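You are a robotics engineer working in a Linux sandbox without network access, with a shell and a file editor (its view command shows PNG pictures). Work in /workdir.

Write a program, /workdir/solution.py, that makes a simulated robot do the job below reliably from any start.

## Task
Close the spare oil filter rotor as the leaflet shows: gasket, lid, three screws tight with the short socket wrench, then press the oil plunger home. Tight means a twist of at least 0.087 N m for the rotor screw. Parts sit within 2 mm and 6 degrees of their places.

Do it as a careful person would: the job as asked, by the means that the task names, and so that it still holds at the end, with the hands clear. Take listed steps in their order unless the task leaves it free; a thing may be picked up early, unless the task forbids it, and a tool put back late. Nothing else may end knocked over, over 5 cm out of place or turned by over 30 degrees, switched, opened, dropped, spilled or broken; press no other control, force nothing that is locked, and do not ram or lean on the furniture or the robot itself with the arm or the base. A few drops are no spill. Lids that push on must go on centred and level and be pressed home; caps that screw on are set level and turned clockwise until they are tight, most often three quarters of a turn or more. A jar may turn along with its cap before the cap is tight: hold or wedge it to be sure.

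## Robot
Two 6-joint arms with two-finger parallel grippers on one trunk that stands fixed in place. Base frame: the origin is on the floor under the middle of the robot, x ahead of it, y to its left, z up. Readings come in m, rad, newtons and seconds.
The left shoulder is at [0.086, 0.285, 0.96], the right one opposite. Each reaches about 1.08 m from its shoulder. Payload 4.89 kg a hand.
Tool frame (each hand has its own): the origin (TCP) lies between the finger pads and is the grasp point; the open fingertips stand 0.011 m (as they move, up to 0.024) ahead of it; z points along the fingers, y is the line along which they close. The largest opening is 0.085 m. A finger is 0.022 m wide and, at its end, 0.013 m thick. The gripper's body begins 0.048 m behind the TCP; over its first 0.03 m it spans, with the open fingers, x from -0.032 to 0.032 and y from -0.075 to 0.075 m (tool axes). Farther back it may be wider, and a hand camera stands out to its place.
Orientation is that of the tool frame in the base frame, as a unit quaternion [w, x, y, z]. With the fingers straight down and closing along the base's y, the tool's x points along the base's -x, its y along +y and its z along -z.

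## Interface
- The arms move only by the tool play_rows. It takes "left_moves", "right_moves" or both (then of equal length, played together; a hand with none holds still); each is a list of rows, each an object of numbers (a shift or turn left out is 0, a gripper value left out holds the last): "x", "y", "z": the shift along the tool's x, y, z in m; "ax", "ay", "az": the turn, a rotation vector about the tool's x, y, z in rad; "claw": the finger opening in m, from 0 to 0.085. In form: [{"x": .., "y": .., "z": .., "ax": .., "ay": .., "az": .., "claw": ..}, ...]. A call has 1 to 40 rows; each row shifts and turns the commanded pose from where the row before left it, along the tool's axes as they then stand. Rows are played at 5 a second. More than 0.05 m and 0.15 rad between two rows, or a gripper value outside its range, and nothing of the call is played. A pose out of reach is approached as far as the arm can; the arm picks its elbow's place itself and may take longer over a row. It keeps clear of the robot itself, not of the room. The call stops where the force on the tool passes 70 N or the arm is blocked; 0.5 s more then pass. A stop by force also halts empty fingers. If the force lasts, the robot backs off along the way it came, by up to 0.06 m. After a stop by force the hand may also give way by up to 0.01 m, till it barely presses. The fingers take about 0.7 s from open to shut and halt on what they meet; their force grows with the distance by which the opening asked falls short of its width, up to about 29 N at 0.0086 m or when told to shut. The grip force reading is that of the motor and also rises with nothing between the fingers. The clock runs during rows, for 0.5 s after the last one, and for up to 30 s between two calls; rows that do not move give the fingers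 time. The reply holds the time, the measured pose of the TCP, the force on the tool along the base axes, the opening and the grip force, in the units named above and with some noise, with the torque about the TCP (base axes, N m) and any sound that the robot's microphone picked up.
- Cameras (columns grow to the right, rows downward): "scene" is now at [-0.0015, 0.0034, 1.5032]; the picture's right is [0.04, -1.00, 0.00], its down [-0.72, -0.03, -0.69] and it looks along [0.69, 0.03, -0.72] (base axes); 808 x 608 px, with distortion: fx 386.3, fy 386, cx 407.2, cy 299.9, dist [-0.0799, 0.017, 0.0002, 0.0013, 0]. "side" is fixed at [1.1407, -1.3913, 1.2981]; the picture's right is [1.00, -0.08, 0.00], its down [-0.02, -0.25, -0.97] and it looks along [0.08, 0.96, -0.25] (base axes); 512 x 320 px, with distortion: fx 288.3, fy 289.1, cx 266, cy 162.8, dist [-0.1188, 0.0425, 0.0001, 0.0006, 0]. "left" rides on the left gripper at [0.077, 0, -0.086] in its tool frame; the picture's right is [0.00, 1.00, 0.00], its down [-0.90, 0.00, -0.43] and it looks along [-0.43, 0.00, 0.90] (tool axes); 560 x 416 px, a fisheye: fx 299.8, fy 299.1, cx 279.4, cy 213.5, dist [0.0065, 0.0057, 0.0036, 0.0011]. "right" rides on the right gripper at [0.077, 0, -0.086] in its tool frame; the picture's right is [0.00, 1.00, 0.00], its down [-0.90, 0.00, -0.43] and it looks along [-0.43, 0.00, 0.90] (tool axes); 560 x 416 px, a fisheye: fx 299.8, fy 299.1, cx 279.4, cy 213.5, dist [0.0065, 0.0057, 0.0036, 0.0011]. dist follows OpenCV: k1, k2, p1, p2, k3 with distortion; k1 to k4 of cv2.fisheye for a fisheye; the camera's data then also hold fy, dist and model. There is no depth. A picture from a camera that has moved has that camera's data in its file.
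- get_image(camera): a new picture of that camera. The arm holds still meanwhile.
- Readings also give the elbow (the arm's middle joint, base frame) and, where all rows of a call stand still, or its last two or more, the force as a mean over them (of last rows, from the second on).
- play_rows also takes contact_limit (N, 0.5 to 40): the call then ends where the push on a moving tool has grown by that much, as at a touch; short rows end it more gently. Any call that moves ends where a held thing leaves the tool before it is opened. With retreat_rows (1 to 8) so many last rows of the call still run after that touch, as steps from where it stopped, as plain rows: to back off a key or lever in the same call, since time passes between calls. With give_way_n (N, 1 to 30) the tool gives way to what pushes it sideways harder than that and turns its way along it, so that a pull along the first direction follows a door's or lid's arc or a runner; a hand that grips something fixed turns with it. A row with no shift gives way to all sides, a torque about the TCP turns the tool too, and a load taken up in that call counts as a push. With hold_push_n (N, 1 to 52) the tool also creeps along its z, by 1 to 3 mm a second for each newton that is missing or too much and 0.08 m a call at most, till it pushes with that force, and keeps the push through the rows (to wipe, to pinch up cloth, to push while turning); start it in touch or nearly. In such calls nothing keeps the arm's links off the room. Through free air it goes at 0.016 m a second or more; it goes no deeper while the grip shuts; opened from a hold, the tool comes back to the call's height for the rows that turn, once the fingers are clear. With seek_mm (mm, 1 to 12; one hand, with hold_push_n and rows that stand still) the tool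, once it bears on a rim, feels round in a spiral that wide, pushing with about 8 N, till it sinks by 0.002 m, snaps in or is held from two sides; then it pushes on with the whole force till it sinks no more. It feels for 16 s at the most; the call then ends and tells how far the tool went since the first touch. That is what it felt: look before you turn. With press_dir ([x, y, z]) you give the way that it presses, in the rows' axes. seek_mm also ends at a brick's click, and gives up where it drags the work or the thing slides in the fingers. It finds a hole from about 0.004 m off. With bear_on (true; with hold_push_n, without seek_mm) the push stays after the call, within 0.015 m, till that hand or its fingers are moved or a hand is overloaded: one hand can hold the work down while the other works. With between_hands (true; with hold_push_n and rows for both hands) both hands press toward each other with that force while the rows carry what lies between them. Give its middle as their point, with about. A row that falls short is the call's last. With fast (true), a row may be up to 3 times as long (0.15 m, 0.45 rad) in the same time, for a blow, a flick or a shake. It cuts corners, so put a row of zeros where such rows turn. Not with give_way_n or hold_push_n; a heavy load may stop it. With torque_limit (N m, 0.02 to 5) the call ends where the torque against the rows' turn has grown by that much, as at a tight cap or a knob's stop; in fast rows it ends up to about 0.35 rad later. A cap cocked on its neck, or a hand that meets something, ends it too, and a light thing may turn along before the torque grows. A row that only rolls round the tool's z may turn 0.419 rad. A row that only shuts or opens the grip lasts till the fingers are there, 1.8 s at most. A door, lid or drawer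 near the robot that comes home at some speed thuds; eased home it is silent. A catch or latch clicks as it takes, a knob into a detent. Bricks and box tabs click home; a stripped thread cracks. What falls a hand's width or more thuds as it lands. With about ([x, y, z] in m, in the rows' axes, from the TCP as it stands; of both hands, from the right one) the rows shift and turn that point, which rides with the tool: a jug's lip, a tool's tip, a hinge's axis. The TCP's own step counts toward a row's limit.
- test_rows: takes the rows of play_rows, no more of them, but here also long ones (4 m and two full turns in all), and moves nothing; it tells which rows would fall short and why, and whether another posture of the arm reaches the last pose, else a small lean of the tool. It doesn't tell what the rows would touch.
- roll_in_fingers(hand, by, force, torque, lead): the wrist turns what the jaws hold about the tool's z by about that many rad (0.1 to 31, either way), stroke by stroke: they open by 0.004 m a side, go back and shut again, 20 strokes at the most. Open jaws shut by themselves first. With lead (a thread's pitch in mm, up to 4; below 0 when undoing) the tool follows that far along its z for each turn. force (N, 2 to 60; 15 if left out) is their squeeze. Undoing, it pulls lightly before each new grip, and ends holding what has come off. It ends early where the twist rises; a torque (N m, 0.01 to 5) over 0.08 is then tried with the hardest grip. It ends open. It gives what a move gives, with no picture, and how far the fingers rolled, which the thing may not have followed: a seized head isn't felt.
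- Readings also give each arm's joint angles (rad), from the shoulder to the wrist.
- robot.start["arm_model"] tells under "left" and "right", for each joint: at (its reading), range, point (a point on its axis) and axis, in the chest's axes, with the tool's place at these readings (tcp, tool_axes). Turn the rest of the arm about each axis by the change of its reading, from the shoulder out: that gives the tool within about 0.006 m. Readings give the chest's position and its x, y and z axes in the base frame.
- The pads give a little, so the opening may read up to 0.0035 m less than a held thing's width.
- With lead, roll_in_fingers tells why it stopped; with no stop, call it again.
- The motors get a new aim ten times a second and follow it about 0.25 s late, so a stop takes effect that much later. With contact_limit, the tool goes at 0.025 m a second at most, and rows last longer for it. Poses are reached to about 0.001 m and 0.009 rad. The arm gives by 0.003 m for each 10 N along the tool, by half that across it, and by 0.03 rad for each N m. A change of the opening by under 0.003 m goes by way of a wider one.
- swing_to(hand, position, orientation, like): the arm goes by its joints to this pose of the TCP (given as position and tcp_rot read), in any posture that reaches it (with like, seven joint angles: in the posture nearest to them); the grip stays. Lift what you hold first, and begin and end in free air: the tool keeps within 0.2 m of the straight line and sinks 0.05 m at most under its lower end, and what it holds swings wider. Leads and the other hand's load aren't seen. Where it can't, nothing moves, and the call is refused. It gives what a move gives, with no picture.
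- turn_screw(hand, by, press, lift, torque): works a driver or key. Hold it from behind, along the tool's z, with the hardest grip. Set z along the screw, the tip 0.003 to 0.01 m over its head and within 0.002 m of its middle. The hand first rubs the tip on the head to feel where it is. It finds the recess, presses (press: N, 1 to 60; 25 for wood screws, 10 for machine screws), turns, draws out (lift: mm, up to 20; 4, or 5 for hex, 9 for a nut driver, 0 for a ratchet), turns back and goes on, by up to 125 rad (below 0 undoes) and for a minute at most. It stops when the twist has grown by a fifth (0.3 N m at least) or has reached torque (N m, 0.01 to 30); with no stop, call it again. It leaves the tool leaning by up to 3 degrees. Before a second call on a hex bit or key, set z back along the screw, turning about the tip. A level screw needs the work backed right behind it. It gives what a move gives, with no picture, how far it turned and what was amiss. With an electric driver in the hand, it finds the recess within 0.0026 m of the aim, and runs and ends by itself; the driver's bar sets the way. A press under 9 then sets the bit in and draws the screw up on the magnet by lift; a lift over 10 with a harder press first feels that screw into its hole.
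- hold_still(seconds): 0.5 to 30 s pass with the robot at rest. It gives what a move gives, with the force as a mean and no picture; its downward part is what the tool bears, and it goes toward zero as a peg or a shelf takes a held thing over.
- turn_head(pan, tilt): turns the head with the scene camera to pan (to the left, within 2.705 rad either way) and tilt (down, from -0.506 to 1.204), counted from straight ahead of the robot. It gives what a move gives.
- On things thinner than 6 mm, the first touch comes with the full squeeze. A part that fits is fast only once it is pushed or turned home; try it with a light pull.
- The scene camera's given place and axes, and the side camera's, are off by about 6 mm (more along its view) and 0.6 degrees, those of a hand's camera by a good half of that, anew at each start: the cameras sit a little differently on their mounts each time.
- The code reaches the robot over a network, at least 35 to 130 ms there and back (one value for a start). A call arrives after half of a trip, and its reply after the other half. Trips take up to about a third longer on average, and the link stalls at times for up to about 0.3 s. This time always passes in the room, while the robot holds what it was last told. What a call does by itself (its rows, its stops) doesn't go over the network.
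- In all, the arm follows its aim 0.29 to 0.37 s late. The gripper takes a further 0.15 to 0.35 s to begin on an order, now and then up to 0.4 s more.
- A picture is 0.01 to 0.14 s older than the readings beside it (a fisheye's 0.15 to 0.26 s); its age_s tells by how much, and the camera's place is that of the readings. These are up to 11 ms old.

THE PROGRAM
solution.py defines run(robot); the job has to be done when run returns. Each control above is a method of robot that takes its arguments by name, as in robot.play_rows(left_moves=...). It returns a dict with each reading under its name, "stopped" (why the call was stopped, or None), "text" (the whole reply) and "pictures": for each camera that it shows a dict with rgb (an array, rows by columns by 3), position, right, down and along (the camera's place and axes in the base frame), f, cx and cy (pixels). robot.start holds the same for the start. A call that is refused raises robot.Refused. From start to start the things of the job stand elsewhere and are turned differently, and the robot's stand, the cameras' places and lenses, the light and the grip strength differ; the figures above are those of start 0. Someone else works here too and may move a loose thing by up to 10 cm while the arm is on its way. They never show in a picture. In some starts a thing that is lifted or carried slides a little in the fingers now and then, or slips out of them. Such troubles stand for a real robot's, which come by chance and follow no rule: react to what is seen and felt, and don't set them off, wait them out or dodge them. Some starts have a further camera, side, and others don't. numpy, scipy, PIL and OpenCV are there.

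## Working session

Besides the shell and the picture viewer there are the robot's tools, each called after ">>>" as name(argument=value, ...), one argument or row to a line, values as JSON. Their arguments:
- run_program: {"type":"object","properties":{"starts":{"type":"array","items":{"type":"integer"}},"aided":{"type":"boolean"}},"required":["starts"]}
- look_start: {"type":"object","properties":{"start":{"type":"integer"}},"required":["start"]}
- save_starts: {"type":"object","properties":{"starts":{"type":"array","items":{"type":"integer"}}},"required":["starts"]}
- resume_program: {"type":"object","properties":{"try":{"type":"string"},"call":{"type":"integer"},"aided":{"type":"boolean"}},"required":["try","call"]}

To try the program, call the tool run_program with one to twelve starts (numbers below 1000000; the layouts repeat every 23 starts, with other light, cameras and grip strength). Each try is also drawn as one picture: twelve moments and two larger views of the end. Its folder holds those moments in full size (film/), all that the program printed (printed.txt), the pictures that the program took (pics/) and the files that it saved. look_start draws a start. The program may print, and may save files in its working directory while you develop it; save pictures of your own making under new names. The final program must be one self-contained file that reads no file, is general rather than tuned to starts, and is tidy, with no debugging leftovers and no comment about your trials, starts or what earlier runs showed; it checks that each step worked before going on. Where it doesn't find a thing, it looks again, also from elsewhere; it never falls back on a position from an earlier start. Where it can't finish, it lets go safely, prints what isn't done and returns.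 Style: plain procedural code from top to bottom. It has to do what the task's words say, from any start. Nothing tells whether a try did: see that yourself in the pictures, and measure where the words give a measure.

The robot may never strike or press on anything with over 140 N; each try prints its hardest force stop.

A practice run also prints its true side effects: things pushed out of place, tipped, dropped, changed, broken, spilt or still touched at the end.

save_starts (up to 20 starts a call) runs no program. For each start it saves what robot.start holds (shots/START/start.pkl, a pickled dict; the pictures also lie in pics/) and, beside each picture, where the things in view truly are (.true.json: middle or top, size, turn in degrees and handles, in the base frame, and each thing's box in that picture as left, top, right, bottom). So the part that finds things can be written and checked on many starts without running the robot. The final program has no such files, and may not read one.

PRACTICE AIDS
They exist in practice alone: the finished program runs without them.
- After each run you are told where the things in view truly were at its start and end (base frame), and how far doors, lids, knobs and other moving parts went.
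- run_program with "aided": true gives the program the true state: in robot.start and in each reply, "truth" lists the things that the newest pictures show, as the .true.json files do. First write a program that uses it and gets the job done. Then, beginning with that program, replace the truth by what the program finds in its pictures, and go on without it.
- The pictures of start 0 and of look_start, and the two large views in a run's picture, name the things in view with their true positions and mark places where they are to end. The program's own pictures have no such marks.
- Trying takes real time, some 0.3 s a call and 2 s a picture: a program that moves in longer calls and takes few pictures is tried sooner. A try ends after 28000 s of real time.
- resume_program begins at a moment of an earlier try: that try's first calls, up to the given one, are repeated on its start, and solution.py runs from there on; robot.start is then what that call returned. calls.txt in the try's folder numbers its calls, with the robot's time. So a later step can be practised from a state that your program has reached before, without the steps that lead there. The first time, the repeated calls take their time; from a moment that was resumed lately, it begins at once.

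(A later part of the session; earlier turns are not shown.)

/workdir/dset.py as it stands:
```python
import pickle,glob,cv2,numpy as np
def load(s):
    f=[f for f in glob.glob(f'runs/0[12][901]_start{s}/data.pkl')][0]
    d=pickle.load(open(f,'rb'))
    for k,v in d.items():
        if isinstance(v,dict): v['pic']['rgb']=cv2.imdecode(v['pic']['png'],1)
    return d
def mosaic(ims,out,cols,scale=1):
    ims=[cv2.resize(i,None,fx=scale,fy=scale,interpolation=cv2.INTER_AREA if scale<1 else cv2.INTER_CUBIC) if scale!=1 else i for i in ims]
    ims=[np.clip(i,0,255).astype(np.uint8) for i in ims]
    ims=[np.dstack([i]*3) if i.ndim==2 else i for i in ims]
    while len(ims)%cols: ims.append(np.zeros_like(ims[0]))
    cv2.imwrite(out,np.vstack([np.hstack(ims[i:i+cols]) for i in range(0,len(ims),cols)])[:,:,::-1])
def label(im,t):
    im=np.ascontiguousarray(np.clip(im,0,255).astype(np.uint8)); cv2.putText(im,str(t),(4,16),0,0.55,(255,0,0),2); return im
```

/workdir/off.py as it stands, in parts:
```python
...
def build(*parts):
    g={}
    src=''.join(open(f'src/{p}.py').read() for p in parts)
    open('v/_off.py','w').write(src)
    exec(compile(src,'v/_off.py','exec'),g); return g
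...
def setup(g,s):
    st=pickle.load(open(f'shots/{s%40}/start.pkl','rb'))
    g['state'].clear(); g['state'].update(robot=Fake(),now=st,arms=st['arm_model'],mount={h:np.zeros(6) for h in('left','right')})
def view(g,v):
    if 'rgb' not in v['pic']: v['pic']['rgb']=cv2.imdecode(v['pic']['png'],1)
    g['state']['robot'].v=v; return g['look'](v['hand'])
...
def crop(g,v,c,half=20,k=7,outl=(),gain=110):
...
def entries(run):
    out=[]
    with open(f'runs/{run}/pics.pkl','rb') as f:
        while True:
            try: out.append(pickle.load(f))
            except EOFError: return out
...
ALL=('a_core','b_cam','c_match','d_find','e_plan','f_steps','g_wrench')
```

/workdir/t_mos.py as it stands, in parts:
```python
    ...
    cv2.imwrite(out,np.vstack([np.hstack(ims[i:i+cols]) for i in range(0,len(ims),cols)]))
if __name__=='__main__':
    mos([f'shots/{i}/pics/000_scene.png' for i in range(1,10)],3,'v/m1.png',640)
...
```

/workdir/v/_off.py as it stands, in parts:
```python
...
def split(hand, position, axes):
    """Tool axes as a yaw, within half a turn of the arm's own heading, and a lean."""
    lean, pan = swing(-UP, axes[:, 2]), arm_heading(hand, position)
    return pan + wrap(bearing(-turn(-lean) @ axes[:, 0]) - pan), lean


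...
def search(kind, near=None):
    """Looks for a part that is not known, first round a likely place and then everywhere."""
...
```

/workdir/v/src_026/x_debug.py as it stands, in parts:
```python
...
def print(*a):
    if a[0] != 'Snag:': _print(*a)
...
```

```bash
cd /workdir; cat src/g_wrench.py src/h_run.py src/x_debug.py src/x_drop.py src/x_res.py off.py build.sh
```

```text
# ---------------------------------------------------------------- the wrench

STROKE = np.radians(300)  # five flats of the screw's head
TIGHT = 0.15  # N m; well above the 0.087 asked for, as the reading is noisy


def twist(hand):
    """The torque with which the screw resists a clockwise turn."""
    return float(state["now"][hand + "_wrist_torque"] @ pose_in(hand)[1][:, 2])


def steady_twist(hand):
    readings = []
    for _ in range(4):
        order("hold_still", seconds=0.5)
        readings.append(twist(hand))
    return np.mean(readings)


def spin(hand, angle, **limits):
    """Turns the held wrench clockwise about its own axis while pressing it on the screw."""
    (origin, axes), hold = pose_in(hand), state["held"][hand]["hold"]
    turns = np.linspace(0.0, -angle, int(abs(angle) / 0.145) + 2)
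    rows = rows_through([tool_at(origin, axes @ turn(UP * each), hold) for each in turns])
    return play(hand, rows + [{}], hold_push_n=6, **limits)


def stance(hand, top):
    """The wrench's axes at the start of a stroke; it leans only if the arm would not reach."""
    hold = state["held"][hand]["hold"]
    upright = turn(UP * (arm_heading(hand, top) + STROKE / 2 - bearing(-hold[1][:, 0])))
    inward = unit(at_height(state["arms"][hand]["point"][0] - top, 0.0))
    for lean in np.arange(0.0, 0.16, 0.008):
        axes = turn(lean * np.cross(UP, inward)) @ upright
        if all(reachable(hand, *tool_at(top + 0.009 * UP, axes @ turn(-UP * STROKE * share), hold))
               for share in (0.0, 0.5, 1.0)):
            return axes
    raise Snag("a screw is out of the wrench's reach")


def wind_back(hand, axes):
    """Lifts the socket off the screw and rolls the wrist back to the start of a stroke."""
    position, frame = pose(hand)
    angle = split(hand, position, axes @ state["held"][hand]["hold"][1])[0] - split(hand, position, frame)[0]
    count = int(abs(angle) / 0.41) + 1
    play(hand, [{"z": -0.006}] * 2 + [{}] + [{"az": float(-angle / count)}] * count)


def draw_tight(hand):
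    """Turns on in small steps, as far as the wrist allows; returns whether the screw is tight."""
    tight = False
    for _ in range(10):
        if tight or split(hand, *pose(hand))[0] - arm_heading(hand, pose(hand)[0]) < -2.75:
            break
        spin(hand, 0.14)
        first = twist(hand)  #D
        tight = twist(hand) > TIGHT - 0.02 and steady_twist(hand) > TIGHT
        note("torque", round(first, 2), round(twist(hand), 2), state["now"][hand + "_joint angles"][6], tight, quiet=True)  #D
    for _ in range(4):
        spin(hand, -0.07)
        if twist(hand) < 0.06:
            break
    return tight


def run_down(hand, screw):
    """Turns one screw stroke by stroke; returns whether it got tight."""
    top = screw["origin"] + 0.0157 * UP
    axes = stance(hand, top)
    travel(hand, *drawn_in(hand, *tool_at(top + 0.02 * UP, axes, state["held"][hand]["hold"])))
    tight = False
    for _ in range(10):
        aim(hand, top + 0.008 * axes[:, 2], axes)
        play(hand, [{}] * 5, hold_push_n=6)
        height = pose_in(hand)[0][2] - top[2]
        if not -0.011 < height < 0.003:
            note("wrench height", (pose_in(hand)[0] - top) * 1e3)  #D
            break
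        tight = spin(hand, STROKE, torque_limit=0.15) and draw_tight(hand)
        note("stroke", round(height * 1e3, 1), (pose_in(hand)[0] - top) * 1e3, np.array(state["now"][hand + "_wrist_torque"]), tight, quiet=True)  #D
        if tight:
            break
        wind_back(hand, axes)
    back_off(hand, 0.015)
    return tight


def tighten_screws():
    hand = pick_up("wrench", [])
    inspect(hand)
    for screw in fitted("screw"):
        for _ in range(5):
            screw["tight"] = screw.get("tight") or run_down(hand, screw)
            if screw["tight"]:
                break
            inspect(hand)
        else:
            raise Snag("a screw did not get tight")


def put_wrench_back():
    origin, axes = state["block"]
    hand = pick_up("wrench", [])
    seat = insert(hand, [[(origin, axes), (origin, turn(UP * np.pi) @ axes)]])
    wrench = release(hand, seat)
    hub, _, fit = match(wrench["views"], LOOKS["wrench hub"], [seat], 0.008, 0.0003)
    note("hub", (hub - origin) * 1e3, fit)  #D
    if fit < LEAST_FIT["wrench"]:
        raise Snag("the wrench does not stand in its block")
    record(wrench)


# ---------------------------------------------------------------- the job

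STEPS = (
    (study_bench, "finding the rotor and its parts"),
    (fit_gasket, "laying the gasket"),
    (fit_lid, "fitting the lid"),
    (fit_screws, "setting the screws in"),
    (tighten_screws, "tightening the screws"),
    (put_wrench_back, "putting the wrench back"),
    (fit_plunger, "pressing the plunger home"),
)


def recover():
    """Takes stock after a snag: a part that has left the fingers will be looked for again."""
    order("hold_still", seconds=1.0)
    for hand in HANDS:
        if hand in state["held"] and not holding(hand):
            let_go(hand)
        if hand not in state["held"]:
            play(hand, [{"claw": min(opening(hand) + 0.006, 0.085)}])
        withdraw(hand)


def attempt(step, count):
    """Runs a step, and again after each snag; returns whether it worked."""
    for index in range(count):
        try:
            if index:
                recover()
            dump(step.__name__)  #D
            step()
            note("done", step.__name__)  #D
            return True
        except (Snag, state["robot"].Refused) as snag:
            print("Snag:", snag)
            note("SNAG", step.__name__, str(snag)[:90])  #D
    return False


def clear_away():
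    """Sets down on the bench whatever is still held, and takes both hands away."""
    for hand in [hand for hand in HANDS if holding(hand)]:
        axes = attitude(0.0, 0.9 * (state["held"][hand]["grip"] is GRIPS["wrench"]))
        travel(hand, at_height(free_spot([hand]), 0.9), axes)
        feel(hand, -0.14 * UP, 0.004, 4.0)
        let_go(hand)
    for hand in HANDS:
        withdraw(hand)
    move_both({hand: parked(hand) for hand in HANDS})


def run(robot):
    state.update(robot=robot, now=dict(robot.start), arms=robot.start["arm_model"], held={},
                 mount={hand: np.zeros(6) for hand in HANDS})
    state["last seen"] = {}
    for index, (step, _) in enumerate(STEPS):
        if not attempt(step, 10):
            print("Not done:", ", ".join(words for _, words in STEPS[index:]))
            break
    else:
        print("The rotor is closed.")
    attempt(clear_away, 3)


# ---------------------------------------------------------------- development aids
import pickle, time, traceback
np.set_printoptions(precision=4, suppress=True, linewidth=250)
DBG = dict(calls=0, n=0, t0=time.time(), truth=[], pics=[])
NAMES = {'gasket': 'rotor gasket', 'lid': 'rotor lid', 'screw': 'rotor screw', 'plunger': 'oil plunger', 'wrench': 'short socket wrench'}
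def fmt(x):
    if isinstance(x, np.ndarray): return str(np.round(x, 4 if np.abs(x).max(initial=0) < 1.2 and x.shape == (3,) and x[2] > 0.7 and x[0] > 0.5 else 2).tolist()).replace(' ', '')
    return str(round(float(x), 4)) if isinstance(x, (float, np.floating)) else str(x)
def note(*a, quiet=False):
    line = f"[c{DBG['calls']} p{DBG['n']}] " + ' '.join(map(fmt, a))
    open('log.txt', 'a').write(f"{state['now'].get('clock', 0):.0f}s/{time.time() - DBG['t0']:.0f} " + line + '\n')
    if not quiet and VERBOSE: _print(line)
VERBOSE = False
_print = print
def print(*a):
    if a[0] != 'Snag:': _print(*a)
class Quit(Exception): pass
LIMIT = 1350
_order = order
def order(control, **arguments):
    DBG['calls'] += 1
    if state['now'].get('clock', 0) > LIMIT: raise Quit('time')
    reply = _order(control, **arguments)
    if reply.get('stopped'): note('stopped', reply['stopped'][:110], quiet=True)
    if 'sound' in reply['text'] or 'heard' in reply['text']: note('sound', [l for l in reply['text'].split('\n') if 'sound' in l or 'heard' in l], quiet=True)
    if control == 'get_image':
        h = arguments['camera']; pic = dict(reply['pictures'][h]); pic['png'] = cv2.imencode('.png', pic.pop('rgb'))[1]
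        DBG['truth'] = reply.get('truth') or []; DBG['n'] += 1
        held = {k: dict(kind=v['kind'], hold=v['hold']) for k, v in state['held'].items()}
        with open('pics.pkl', 'ab') as f:
            pickle.dump(dict(pic=pic, hand=h, pose=pose(h), opening=opening(h), truth=DBG['truth'], poses={k: pose(k) for k in HANDS}, held=held, call=DBG['calls']), f)
    return reply
def snapshot(hand, tag):
    order('get_image', camera=hand); note('snapshot', tag, quiet=True)
    if hand in state['held']: check(dict(kind=state['held'][hand]['kind'], origin=pose_in(hand)[0], axes=pose_in(hand)[1]), 'held')
def check(part, tag):
    T = [t for t in DBG['truth'] if t['name'] == NAMES[part['kind']]]
    if not T: return note('check', part['kind'], tag, 'no truth', quiet=True)
    c = middle(part); t = min(T, key=lambda t: np.linalg.norm(c - t['centre']))
    note('check', part['kind'], tag, 'truth-est', (t['centre'] - c) * 1e3, 'tilt', t['tilt'], 'yaw', t['yaw'], round(np.degrees(bearing(part['axes'][:, 0])), 1), np.array(t['centre']), quiet=True)
_look = look
def look(hand):
    view = _look(hand); view['index'] = DBG['n'] - 1 + DBG.get('base', 0); return view
def dump(tag):
    import zlib
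    keep = {k: v for k, v in state.items() if k not in ('robot', 'now', 'parts')}
    keep['parts'] = [dict(p, views=[v['index'] for v in p.get('views', [])[:2]]) for p in state.get('parts', [])]
    keep['chest'] = state['now']['chest position']
    open(f"state_{DBG['calls']:04d}_{tag}.z", 'wb').write(zlib.compress(pickle.dumps(keep)))
    if tag == 'fit_gasket': note('rotor', state['rotor'][0], np.degrees(bearing(state['rotor'][1][:, 0])), [(p['kind'][0], round(p['fit'], 2)) for p in state['parts']])
_search = search
def search(kind, near=None):
    try: part = _search(kind, near)
    except Snag:
        note('truth', [(np.array(t['centre']), t['tilt'], t['yaw']) for t in DBG['truth'] if t['name'] == NAMES[kind]]); raise Quit('lost ' + kind)
    check(part, 'found'); return part
_run = run
def run(robot):
    try: _run(robot)
    except Quit as q: note('QUIT', str(q)); print('QUIT', q)
    except Exception: note('CRASH', traceback.format_exc()); print(traceback.format_exc()[-400:])
    note('end'); print(sum('SNAG' in l for l in open('log.txt')), 'snags')


def run(robot):
    state.update(robot=robot, now=dict(robot.start), arms=robot.start["arm_model"], held={}, mount={hand: np.zeros(6) for hand in HANDS})
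    state["last seen"] = {}
    rng = np.random.default_rng(int(robot.start['pictures']['scene']['rgb'].sum()) % 100000)
    attempt(study_bench, 2); dump('studied')
    group = rng.random() < 0.5
    def drop(kind, top):
        try:
            hand = pick_up(kind, [])
            goal = (at_height(state['rotor'][0] + (0.028 * heading(rng.choice(THIRDS)) if kind in ('screw', 'wrench') else 0), 0.935), pose(hand)[1])
            f = rng.random() * top
            goal = (pose(hand)[0] + f * (goal[0] - pose(hand)[0]), goal[1])
            move(hand, *goal)
            wide = state['held'][hand]['grip'][0]; state['held'].pop(hand)
            w = rng.normal(size=2) * 0.004
            play(hand, [{'claw': wide, 'x': w[0], 'y': w[1]}] + [{'x': w[0], 'y': w[1]}] * 3 + [{}] * 8)
            n = DBG['n']; views = views_around(goal[0]); state['last seen'][kind] = goal[0]
            known = [middle(p) for p in state['parts']]
            T = [t for t in DBG['truth'] if t['name'] == NAMES[kind]]
            T = [t for t in T if all(np.linalg.norm(k - t['centre']) > 0.004 for k in known + seen)]
            seen.extend(np.array(t['centre']) for t in T)
            note('DROP', kind, n, 'from', ((goal[0] - state['rotor'][0])[:2] * 1e3).round(), 'to', *[(fmt(((t['centre'] - state['rotor'][0])[:2] * 1e3).round()), t['centre'][2], t['tilt']) for t in T])
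            dump('drop_' + kind)
            return views, goal[0], T
        except (Snag, robot.Refused, Quit) as s:
            note('SNAG', kind, str(s)[:80])
            try: recover()
            except Snag: pass
            return None, None, None
    seen = []
    if group:
        attempt(fit_gasket, 3); attempt(fit_lid, 3)
    else:
        for kind in ('gasket', 'lid'):
            for k in range(3):
                views, at, T = drop(kind, 1.0 if k else 0.8)
                if not T or T[0]['tilt'] > 12: break
                found = find(kind, views, 1, region=gap(BENCH, at) < 0.14)
                if not found: break
                state['parts'] += found
    for kind in ('screw', 'screw', 'screw', 'plunger', 'wrench'):
        drop(kind, 1.0 if group else 0.6)
    note('survey', DBG['n']); survey(); dump('end')


def entries(path):
    out = []
    with open(path, 'rb') as f:
        while True:
            try: out.append(pickle.load(f))
            except EOFError: return out
class Replay:
    def get_image(self, camera):
        v = self.v; p, R = v['pose']; q = Rotation.from_matrix(R).as_quat(); h = v['hand']
        return {'pictures': {h: dict(v['pic'], rgb=cv2.imdecode(v['pic']['png'], 1))}, h + '_position': p, h + '_tcp_rot': [q[3], *q[:3]], h + '_gripper_width': v['opening']}
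def restore(robot, folder, call):
    """State as dumped at this call of an earlier try."""
    import zlib, glob
    global order
    state.update(pickle.loads(zlib.decompress(open(glob.glob(f'/workdir/runs/{folder}/state_{call:04d}_*.z')[0], 'rb').read())))
    E = entries(f'/workdir/runs/{folder}/pics.pkl'); keep, order = order, _order
    state.update(robot=Replay(), now={})
    for p in state['parts']:
        views = []
        for i in p['views']:
            if i < len(E): state['robot'].v = E[i]; views.append(dict(_look(E[i]['hand']), index=i))
        p['views'] = views
    for held in state['held'].values():
        held['grip'] = GRIPS[held['kind']] if held['grip'] == GRIPS[held['kind']] else STEM_GRIPS[held['kind']]
    order = keep; DBG['calls'] = call; DBG['base'] = 10000
    state.update(robot=robot, now=dict(robot.start)); state['now'].setdefault('chest position', state['chest'])
def go_on(first):
    names = [s.__name__ for s, _ in STEPS]
    for step, words in STEPS[names.index(first):]:
        if not attempt(step, 5): print('Not done:', words); break
    attempt(clear_away, 3)
import sys,pickle,time,warnings,numpy as np,cv2,glob
import dset
from dset import mosaic,label
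from scipy.spatial.transform import Rotation
def build(*parts):
    g={}
    src=''.join(open(f'src/{p}.py').read() for p in parts)
    open('v/_off.py','w').write(src)
    exec(compile(src,'v/_off.py','exec'),g); return g
class Fake:
    def get_image(self,camera):
        v=self.v; p,R=v['pose']; q=Rotation.from_matrix(R).as_quat(); h=v['hand']
        return {'pictures':{h:v['pic']},h+'_position':p,h+'_tcp_rot':[q[3],*q[:3]],h+'_gripper_width':v['opening']}
def setup(g,s):
    st=pickle.load(open(f'shots/{s%40}/start.pkl','rb'))
    g['state'].clear(); g['state'].update(robot=Fake(),now=st,arms=st['arm_model'],mount={h:np.zeros(6) for h in('left','right')})
def view(g,v):
    if 'rgb' not in v['pic']: v['pic']['rgb']=cv2.imdecode(v['pic']['png'],1)
    g['state']['robot'].v=v; return g['look'](v['hand'])
def truth(d,name,keys=None):
    out=[]
    for k,v in d.items():
        if isinstance(v,dict) and (keys is None or k.startswith(keys)):
            for t in v['truth']:
                if t['name']==name and not any(np.linalg.norm(np.array(t['centre'])-u['centre'])<0.003 for u in out): out.append(t)
    return out
def crop(g,v,c,half=20,k=7,outl=(),gain=110):
    uv=g['project'](v,np.array(c)); M=np.array([[-k,0,k*(half+uv[0])],[0,-k,k*(half+uv[1])]])
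    im=cv2.warpAffine(np.nan_to_num(v['colour']),M,(2*half*k,2*half*k),flags=cv2.INTER_CUBIC)
    im=np.clip(np.clip(im,0,9)**0.8*gain*1.3,0,255).astype(np.uint8)
    for layers,o,A,col in outl:
        for _,shape in layers:
            for pts,ink in shape:
                q=g['project'](v,o+pts@A.T)@M[:,:2].T+M[:,2]
                cv2.polylines(im,[cv2.convexHull(np.rint(q*16).astype(np.int32))],True,col,1,cv2.LINE_AA,4)
    return im
def entries(run):
    out=[]
    with open(f'runs/{run}/pics.pkl','rb') as f:
        while True:
            try: out.append(pickle.load(f))
            except EOFError: return out
def load_state(g,run,name='state_study_bench.pkl'):
    setup(g,int(run.split('start')[1])); g['state'].update(pickle.load(open(f'runs/{run}/{name}','rb'))); g['note']=lambda *a,**k:None
ALL=('a_core','b_cam','c_match','d_find','e_plan','f_steps','g_wrench')
#!/bin/bash
# build.sh dev|final [extra files]
cd /workdir; F="src/a_core.py src/b_cam.py src/c_match.py src/d_find.py src/e_plan.py src/f_steps.py src/g_wrench.py src/h_run.py"
if [ "$1" = final ]; then cat $F | grep -v '#D$' > solution.py; else shift; cat $F src/x_debug.py "$@" > solution.py; fi
python3 -m py_compile solution.py && wc -l solution.py
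```

```bash
cd /workdir; for d in runs/02[3-9]_*; do s=$(grep -h "SNAG" $d/log.txt 2>/dev/null | grep -i "left the" | sed -E 's/^([0-9]+)s.*SNAG ([a-z_]+) (.{0,30}).*/\1:\2/' | tr '\n' ' '); e=$(grep -c "shut" $d/log.txt 2>/dev/null); l=$(grep "shut" $d/log.txt | tail -1 | awk '{print $5}'); echo "$(basename $d) shuts=$e last=$l  $s"; done; cat t22.py; cat lg.sh sc.sh t23.py
```

```text
023_start0 shuts=0 last=  358:fit_screw 
023_start1 shuts=2 last=in  380:fit_screw 
023_start2 shuts=0 last=  
023_start3 shuts=0 last=  155:fit_lid 
024_start0 shuts= last=  
025_start2 shuts=0 last=  
026_start10 shuts=6 last=wrench  
026_start11 shuts=11 last=plunger  98:fit_gasket 132:fit_gasket 204:fit_lid 237:fit_lid 
026_start12 shuts=7 last=plunger  
026_start13 shuts=6 last=wrench  
026_start14 shuts=6 last=screw  
026_start16 shuts=5 last=screw  
026_start4 shuts=7 last=plunger  
026_start5 shuts=4 last=screw  
026_start6 shuts=7 last=plunger  224:fit_screws 
026_start7 shuts=7 last=plunger  
026_start8 shuts=8 last=screw  
026_start9 shuts=2 last=lid  
027_start0 shuts=0 last=  
027_start6 shuts=0 last=  
028_start46 shuts=7 last=plunger  232:fit_screws 
028_start47 shuts=5 last=screw  
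028_start49 shuts=9 last=plunger  122:fit_lid 157:fit_lid 
028_start53 shuts=7 last=plunger  
028_start55 shuts=7 last=plunger  
028_start56 shuts=5 last=screw  98:fit_gasket 
028_start58 shuts=4 last=screw  
028_start59 shuts=7 last=plunger  216:fit_screws 
028_start61 shuts=4 last=screw  
028_start62 shuts=5 last=screw  236:fit_screws 
028_start64 shuts=7 last=plunger  259:fit_screws 
028_start68 shuts=6 last=screw  135:fit_lid 309:fit_screws 
029_start23 shuts=7 last=wrench  
029_start24 shuts=7 last=wrench  
029_start25 shuts=9 last=wrench  
029_start26 shuts=7 last=wrench  432:screw 
029_start27 shuts=7 last=wrench  
029_start28 shuts=16 last=wrench  
029_start29 shuts=7 last=wrench  
029_start30 shuts=7 last=wrench  
029_start31 shuts=12 last=wrench  199:gasket 
029_start32 shuts=7 last=wrench  
029_start33 shuts=8 last=wrench  
029_start34 shuts=16 last=wrench  482:screw 
from off import *
import sys,traceback
np.set_printoptions(precision=3,suppress=True,linewidth=200)
g=build(*ALL,'h_run'); LOG=[]
for n in ('note','check','snapshot','dump'): g[n]=lambda *a,**k: LOG.append(a)
globals().update({k:v for k,v in g.items() if not k.startswith('__')})
ST={**pickle.load(open('v/study0.pkl','rb')),**pickle.load(open('v/study1.pkl','rb'))}
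class Mock:
    class Refused(Exception): pass
    def __init__(s): s.t=0; s.bad=[]; s.strokes=0
    def hold_still(s,seconds): s.t+=seconds+.5; return dict(stopped=None)
    def play_rows(s,**k):
        out=dict(stopped=None)
        for h in HANDS:
            rows=k.get(h+'_moves')
            if rows is None: continue
            assert 1<=len(rows)<=40,len(rows)
            p,R=pose(h)
            for r in rows:
                d=np.array([r.get(a,0) for a in 'xyz']); w=np.array([r.get('a'+a,0) for a in 'xyz'])
                assert np.linalg.norm(d)<=0.05 and (np.linalg.norm(w)<=0.15 or set(r)=={'az'} and abs(w[2])<0.419),r
                p=p+R@d; R=R@turn(w)
                if 'claw' in r:
                    fr=sys._getframe(3); out[h+'_gripper_width']=fr.f_locals['width'] if fr.f_code.co_name=='grasp' and r['claw']<fr.f_locals['width'] else r['claw']
            q=Rotation.from_matrix(R).as_quat(); out[h+'_position']=p; out[h+'_tcp_rot']=[q[3],*q[:3]]
            if not reachable(h,p,R) and 'draw_tight' not in [f.name for f in traceback.extract_stack()]: s.bad.append((h[0],[f.name for f in traceback.extract_stack()][-6:-3],p.round(2).tolist()))
            out[h+'_wrist_torque']=np.array([0,0,0.2])
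        s.t+=0.2*len(k.get("left_moves") or k["right_moves"])+0.7; h="left" if "left_moves" in k else "right"
        if k.get('hold_push_n')==6 and len(k[h+'_moves'])==5: out[h+'_position']=p-0.008*UP
        if 'torque_limit' in k: out['stopped']='torque'
        if sys._getframe(4).f_code.co_name=='fit_plunger' and k.get('contact_limit')==4.0: out['stopped']='touch'; out[h+'_position']=p+0.004*UP
        return out
g['look']=lambda h:dict(hand=h); g['blank_out']=g['silhouette']=lambda *a:None
g['match']=lambda views,layers,poses,*a:(*poses[len(poses)//2 if len(poses)>9 else 0],0.3 if layers is LOOKS['hole'] else 0.6)
g['fit_disc']=lambda views,kind,place,span,axes,h=0:(place,axes,0.6)
g['views_around']=lambda p:[]
for s in map(int,sys.argv[2:]) if len(sys.argv)>2 else range(23):
    setup(g,s); state.update(ST[s],held={},robot=Mock()); state['now']=dict(state['now']); state['last seen']={}; t=time.time()
    for p in state['parts']:
        p['views']=[]
        if sys.argv[1]=='lie' and p['kind'] in('screw','plunger'):
            p['origin'],p['axes']=resting(p['kind'],middle(p),p['origin'][2],np.random.choice([70,101]) if p['kind']=='screw' else 90,np.random.rand()*7)
    res=[attempt(step,1) for step,_ in STEPS[1:]]+[attempt(clear_away,1)]
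    print(s,''.join('+' if r else '-' for r in res),round(state['robot'].t),round(time.time()-t,1),[(free_spot(h)-state['rotor'][0])[:2].round(2).tolist() for h in (HANDS,['left'],['right'])],state['robot'].bad[:2],len(state['robot'].bad))
#!/bin/bash
# lg.sh dir [grep-v pattern]
grep -v "candidate\| settle \|snapshot\|force on the tool changed" runs/$1/log.txt | grep -v "${2:-XXXX}" | sed 's/truth-est/d/; s/stopped stopped in/stop/; s/; the commanded.*//; s/^\([0-9]*\)s\/[0-9]* \[\(c[0-9]*\) \(p[0-9]*\)\]/\1 \2\3/' | cut -c1-130
#!/bin/bash
# sc.sh run from to [n] [extra grep-v]
./lg.sh $1 "plan \|torque\|stroke\| set d\|inspected\|${5:-XXX}" | sed -n "/$2/,/$3/p" | cut -d' ' -f2- | sed 's/ screw//; s/check //; s/still_there/ST/; s/ fit_screws//' | cut -c1-100 | awk '{k=$0; sub(/^[^ ]* /,"",k); if (k!=last) print; last=k}' | head -${4:-45}
import sys; from off import *
# t23.py out run:idx[:x0,y0,x1,y1[:scale]] ...   (idx = p-1)
ims=[]; C={}
for a in sys.argv[2:]:
    f=a.split(':'); E=C.setdefault(f[0],None) or entries(f[0]); C[f[0]]=E
    im=cv2.imdecode(E[int(f[1])]['pic']['png'],1)
    if len(f)>2: x0,y0,x1,y1=map(int,f[2].split(',')); im=im[y0:y1,x0:x1]
    k=float(f[3]) if len(f)>3 else 1; im=cv2.resize(im,None,fx=k,fy=k,interpolation=cv2.INTER_CUBIC)
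    ims.append(im)
rows=[[]]
for im in ims:
    if sum(i.shape[1] for i in rows[-1])+im.shape[1]>1700: rows.append([])
    rows[-1].append(im)
R=[]
for r in rows:
    h=max(i.shape[0] for i in r); R.append(np.hstack([np.pad(i,((0,h-i.shape[0]),(0,0),(0,0))) for i in r]))
w=max(r.shape[1] for r in R)
cv2.imwrite(f'v/{sys.argv[1]}.png',np.vstack([np.pad(r,((0,0),(0,w-r.shape[1]),(0,0))) for r in R])[...,::-1])grep: runs/024_start0/log.txt: No such file or directory
```

```bash
cd /workdir; cat > t25.py <<'E'
# drop-test cases
from off import *
import re,zlib,os
def cases():
    out=[]
    for d in sorted(glob.glob('runs/029_*')):
        run=d[5:]
        for l in open(d+'/log.txt'):
            m=re.search(r'\[c(\d+) p\d+\] DROP (\w+) (\d+) from \[(.*?),(.*?)\] to (.*)',l)
            if m: out.append(dict(run=run,call=int(m[1]),kind=m[2],n=int(m[3]),frm=np.array([float(m[4]),float(m[5]),0])/1e3,to=eval('['+m[6].replace(') (','), (')+']')))
    return out
EC={}
def E(run):
    if run not in EC: EC.clear(); EC[run]=entries(run)
    return EC[run]
def load(g,run,call):
    setup(g,int(run.split('start')[1])%23)
    st=pickle.loads(zlib.decompress(open(glob.glob(f'runs/{run}/state_{call:04d}_*.z')[0],'rb').read()))
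    g['state'].update(st); g['state']['now']=dict(g['state']['now'])
NAMES = {'gasket': 'rotor gasket', 'lid': 'rotor lid', 'screw': 'rotor screw', 'plunger': 'oil plunger', 'wrench': 'short socket wrench'}
if __name__=='__main__':
    g=build(*ALL); g['note']=lambda *a,**k:None
    ims=[]
    for c in cases():
        if c['kind'] not in sys.argv[1].split(',') or not c['to']: continue
        load(g,c['run'],c['call']); xy,z,tilt=c['to'][0]
        if z<0.5: continue
        p=g['state']['rotor'][0]+[*np.array(eval(xy))/1e3,0]; p[2]=z
        half,k={'wrench':(140,1),'lid':(70,2),'gasket':(70,2)}.get(c['kind'],(20,4))
        if len(sys.argv)>2 and not eval(sys.argv[2]): continue
        row=[crop(g,view(g,E(c['run'])[c['n']+i]),p,half,k) for i in range(3)]
        cv2.putText(row[0],f"{c['run'][-2:]} {c['n']} z{z} t{tilt}",(2,12),0,0.4,(255,0,0))
        ims.append(np.hstack(row))
    w=1700//ims[0].shape[1]
    ims+=[ims[0]*0]*(-len(ims)%w)
    cv2.imwrite('v/out.png',np.vstack([np.hstack(ims[i:i+w]) for i in range(0,len(ims),w)])[...,::-1])
E
python3 t25.py wrench "tilt>0 or z>0.81 or c['run'][-2:] in ('23','32')"
```

```text
(no output)
```

View /workdir/v/out.png

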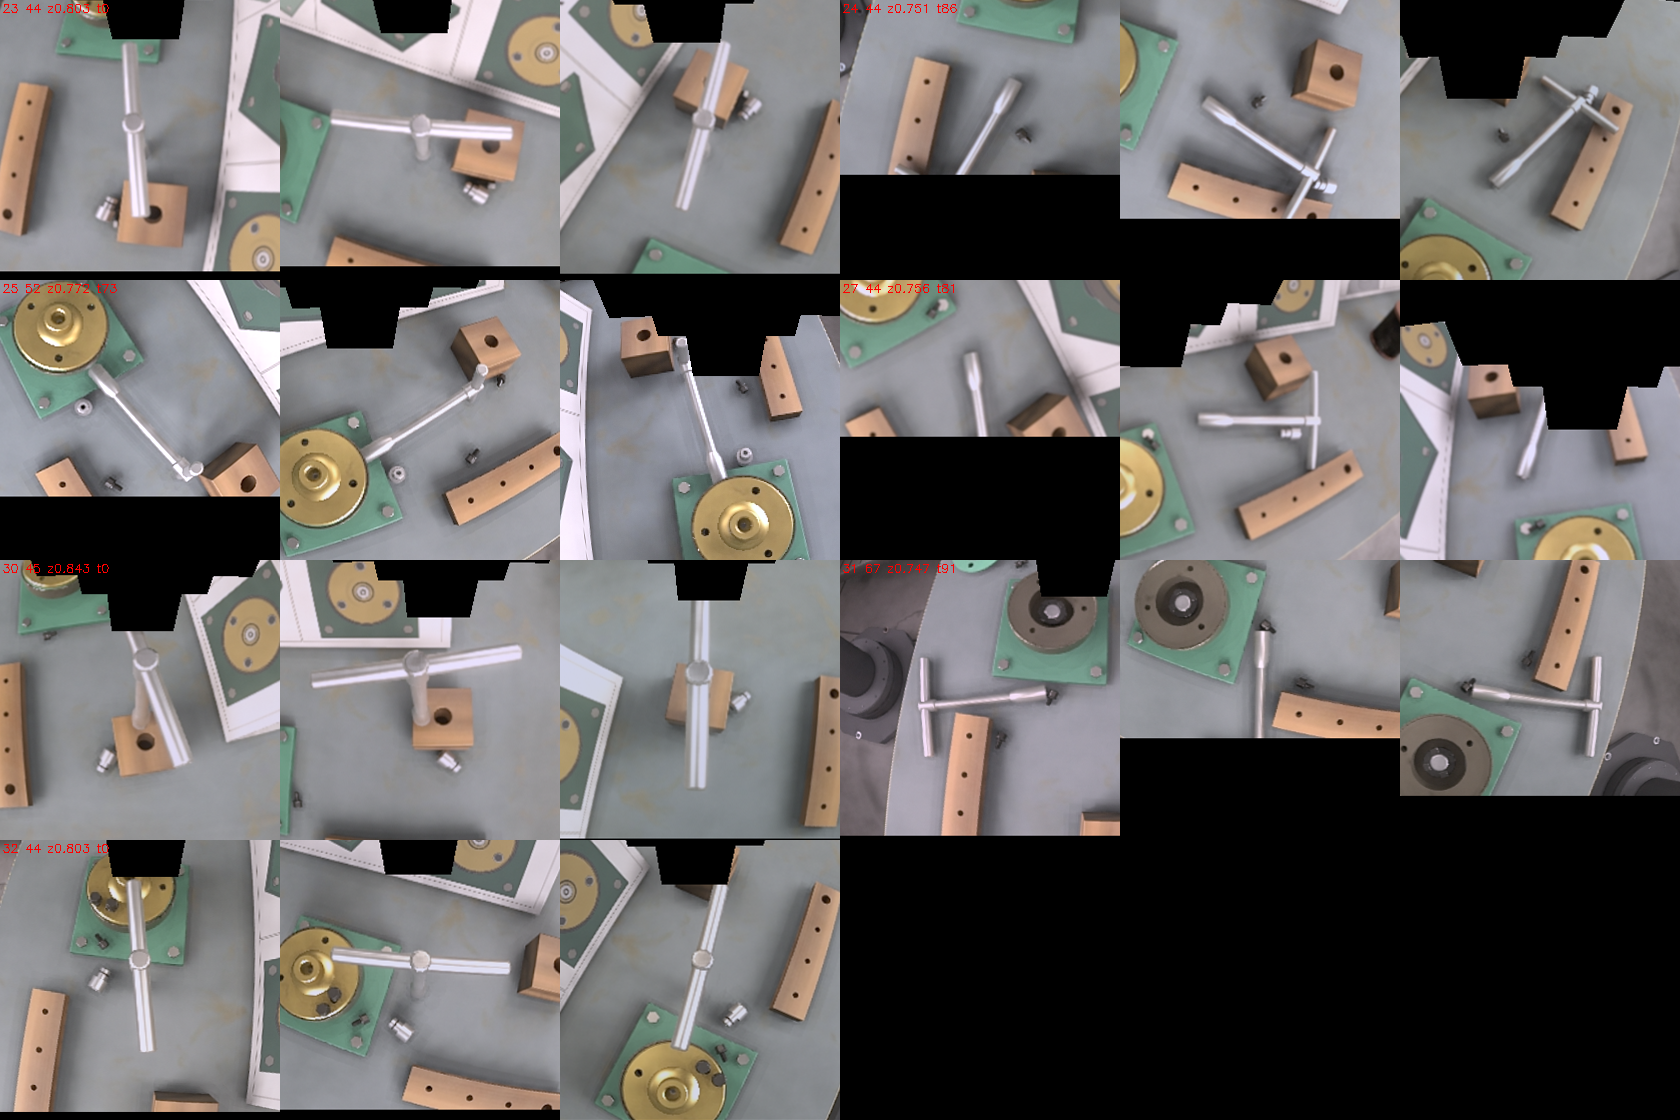

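```bash
cd /workdir; python3 t25.py lid,gasket; cp v/out.png v/o1.png; python3 t25.py screw,plunger; cp v/out.png v/o2.png; python3 -c "
import cv2;print(cv2.imread('v/o1.png').shape,cv2.imread('v/o2.png').shape)"
```

```text
(1960, 1680, 3) (2240, 1440, 3)
```

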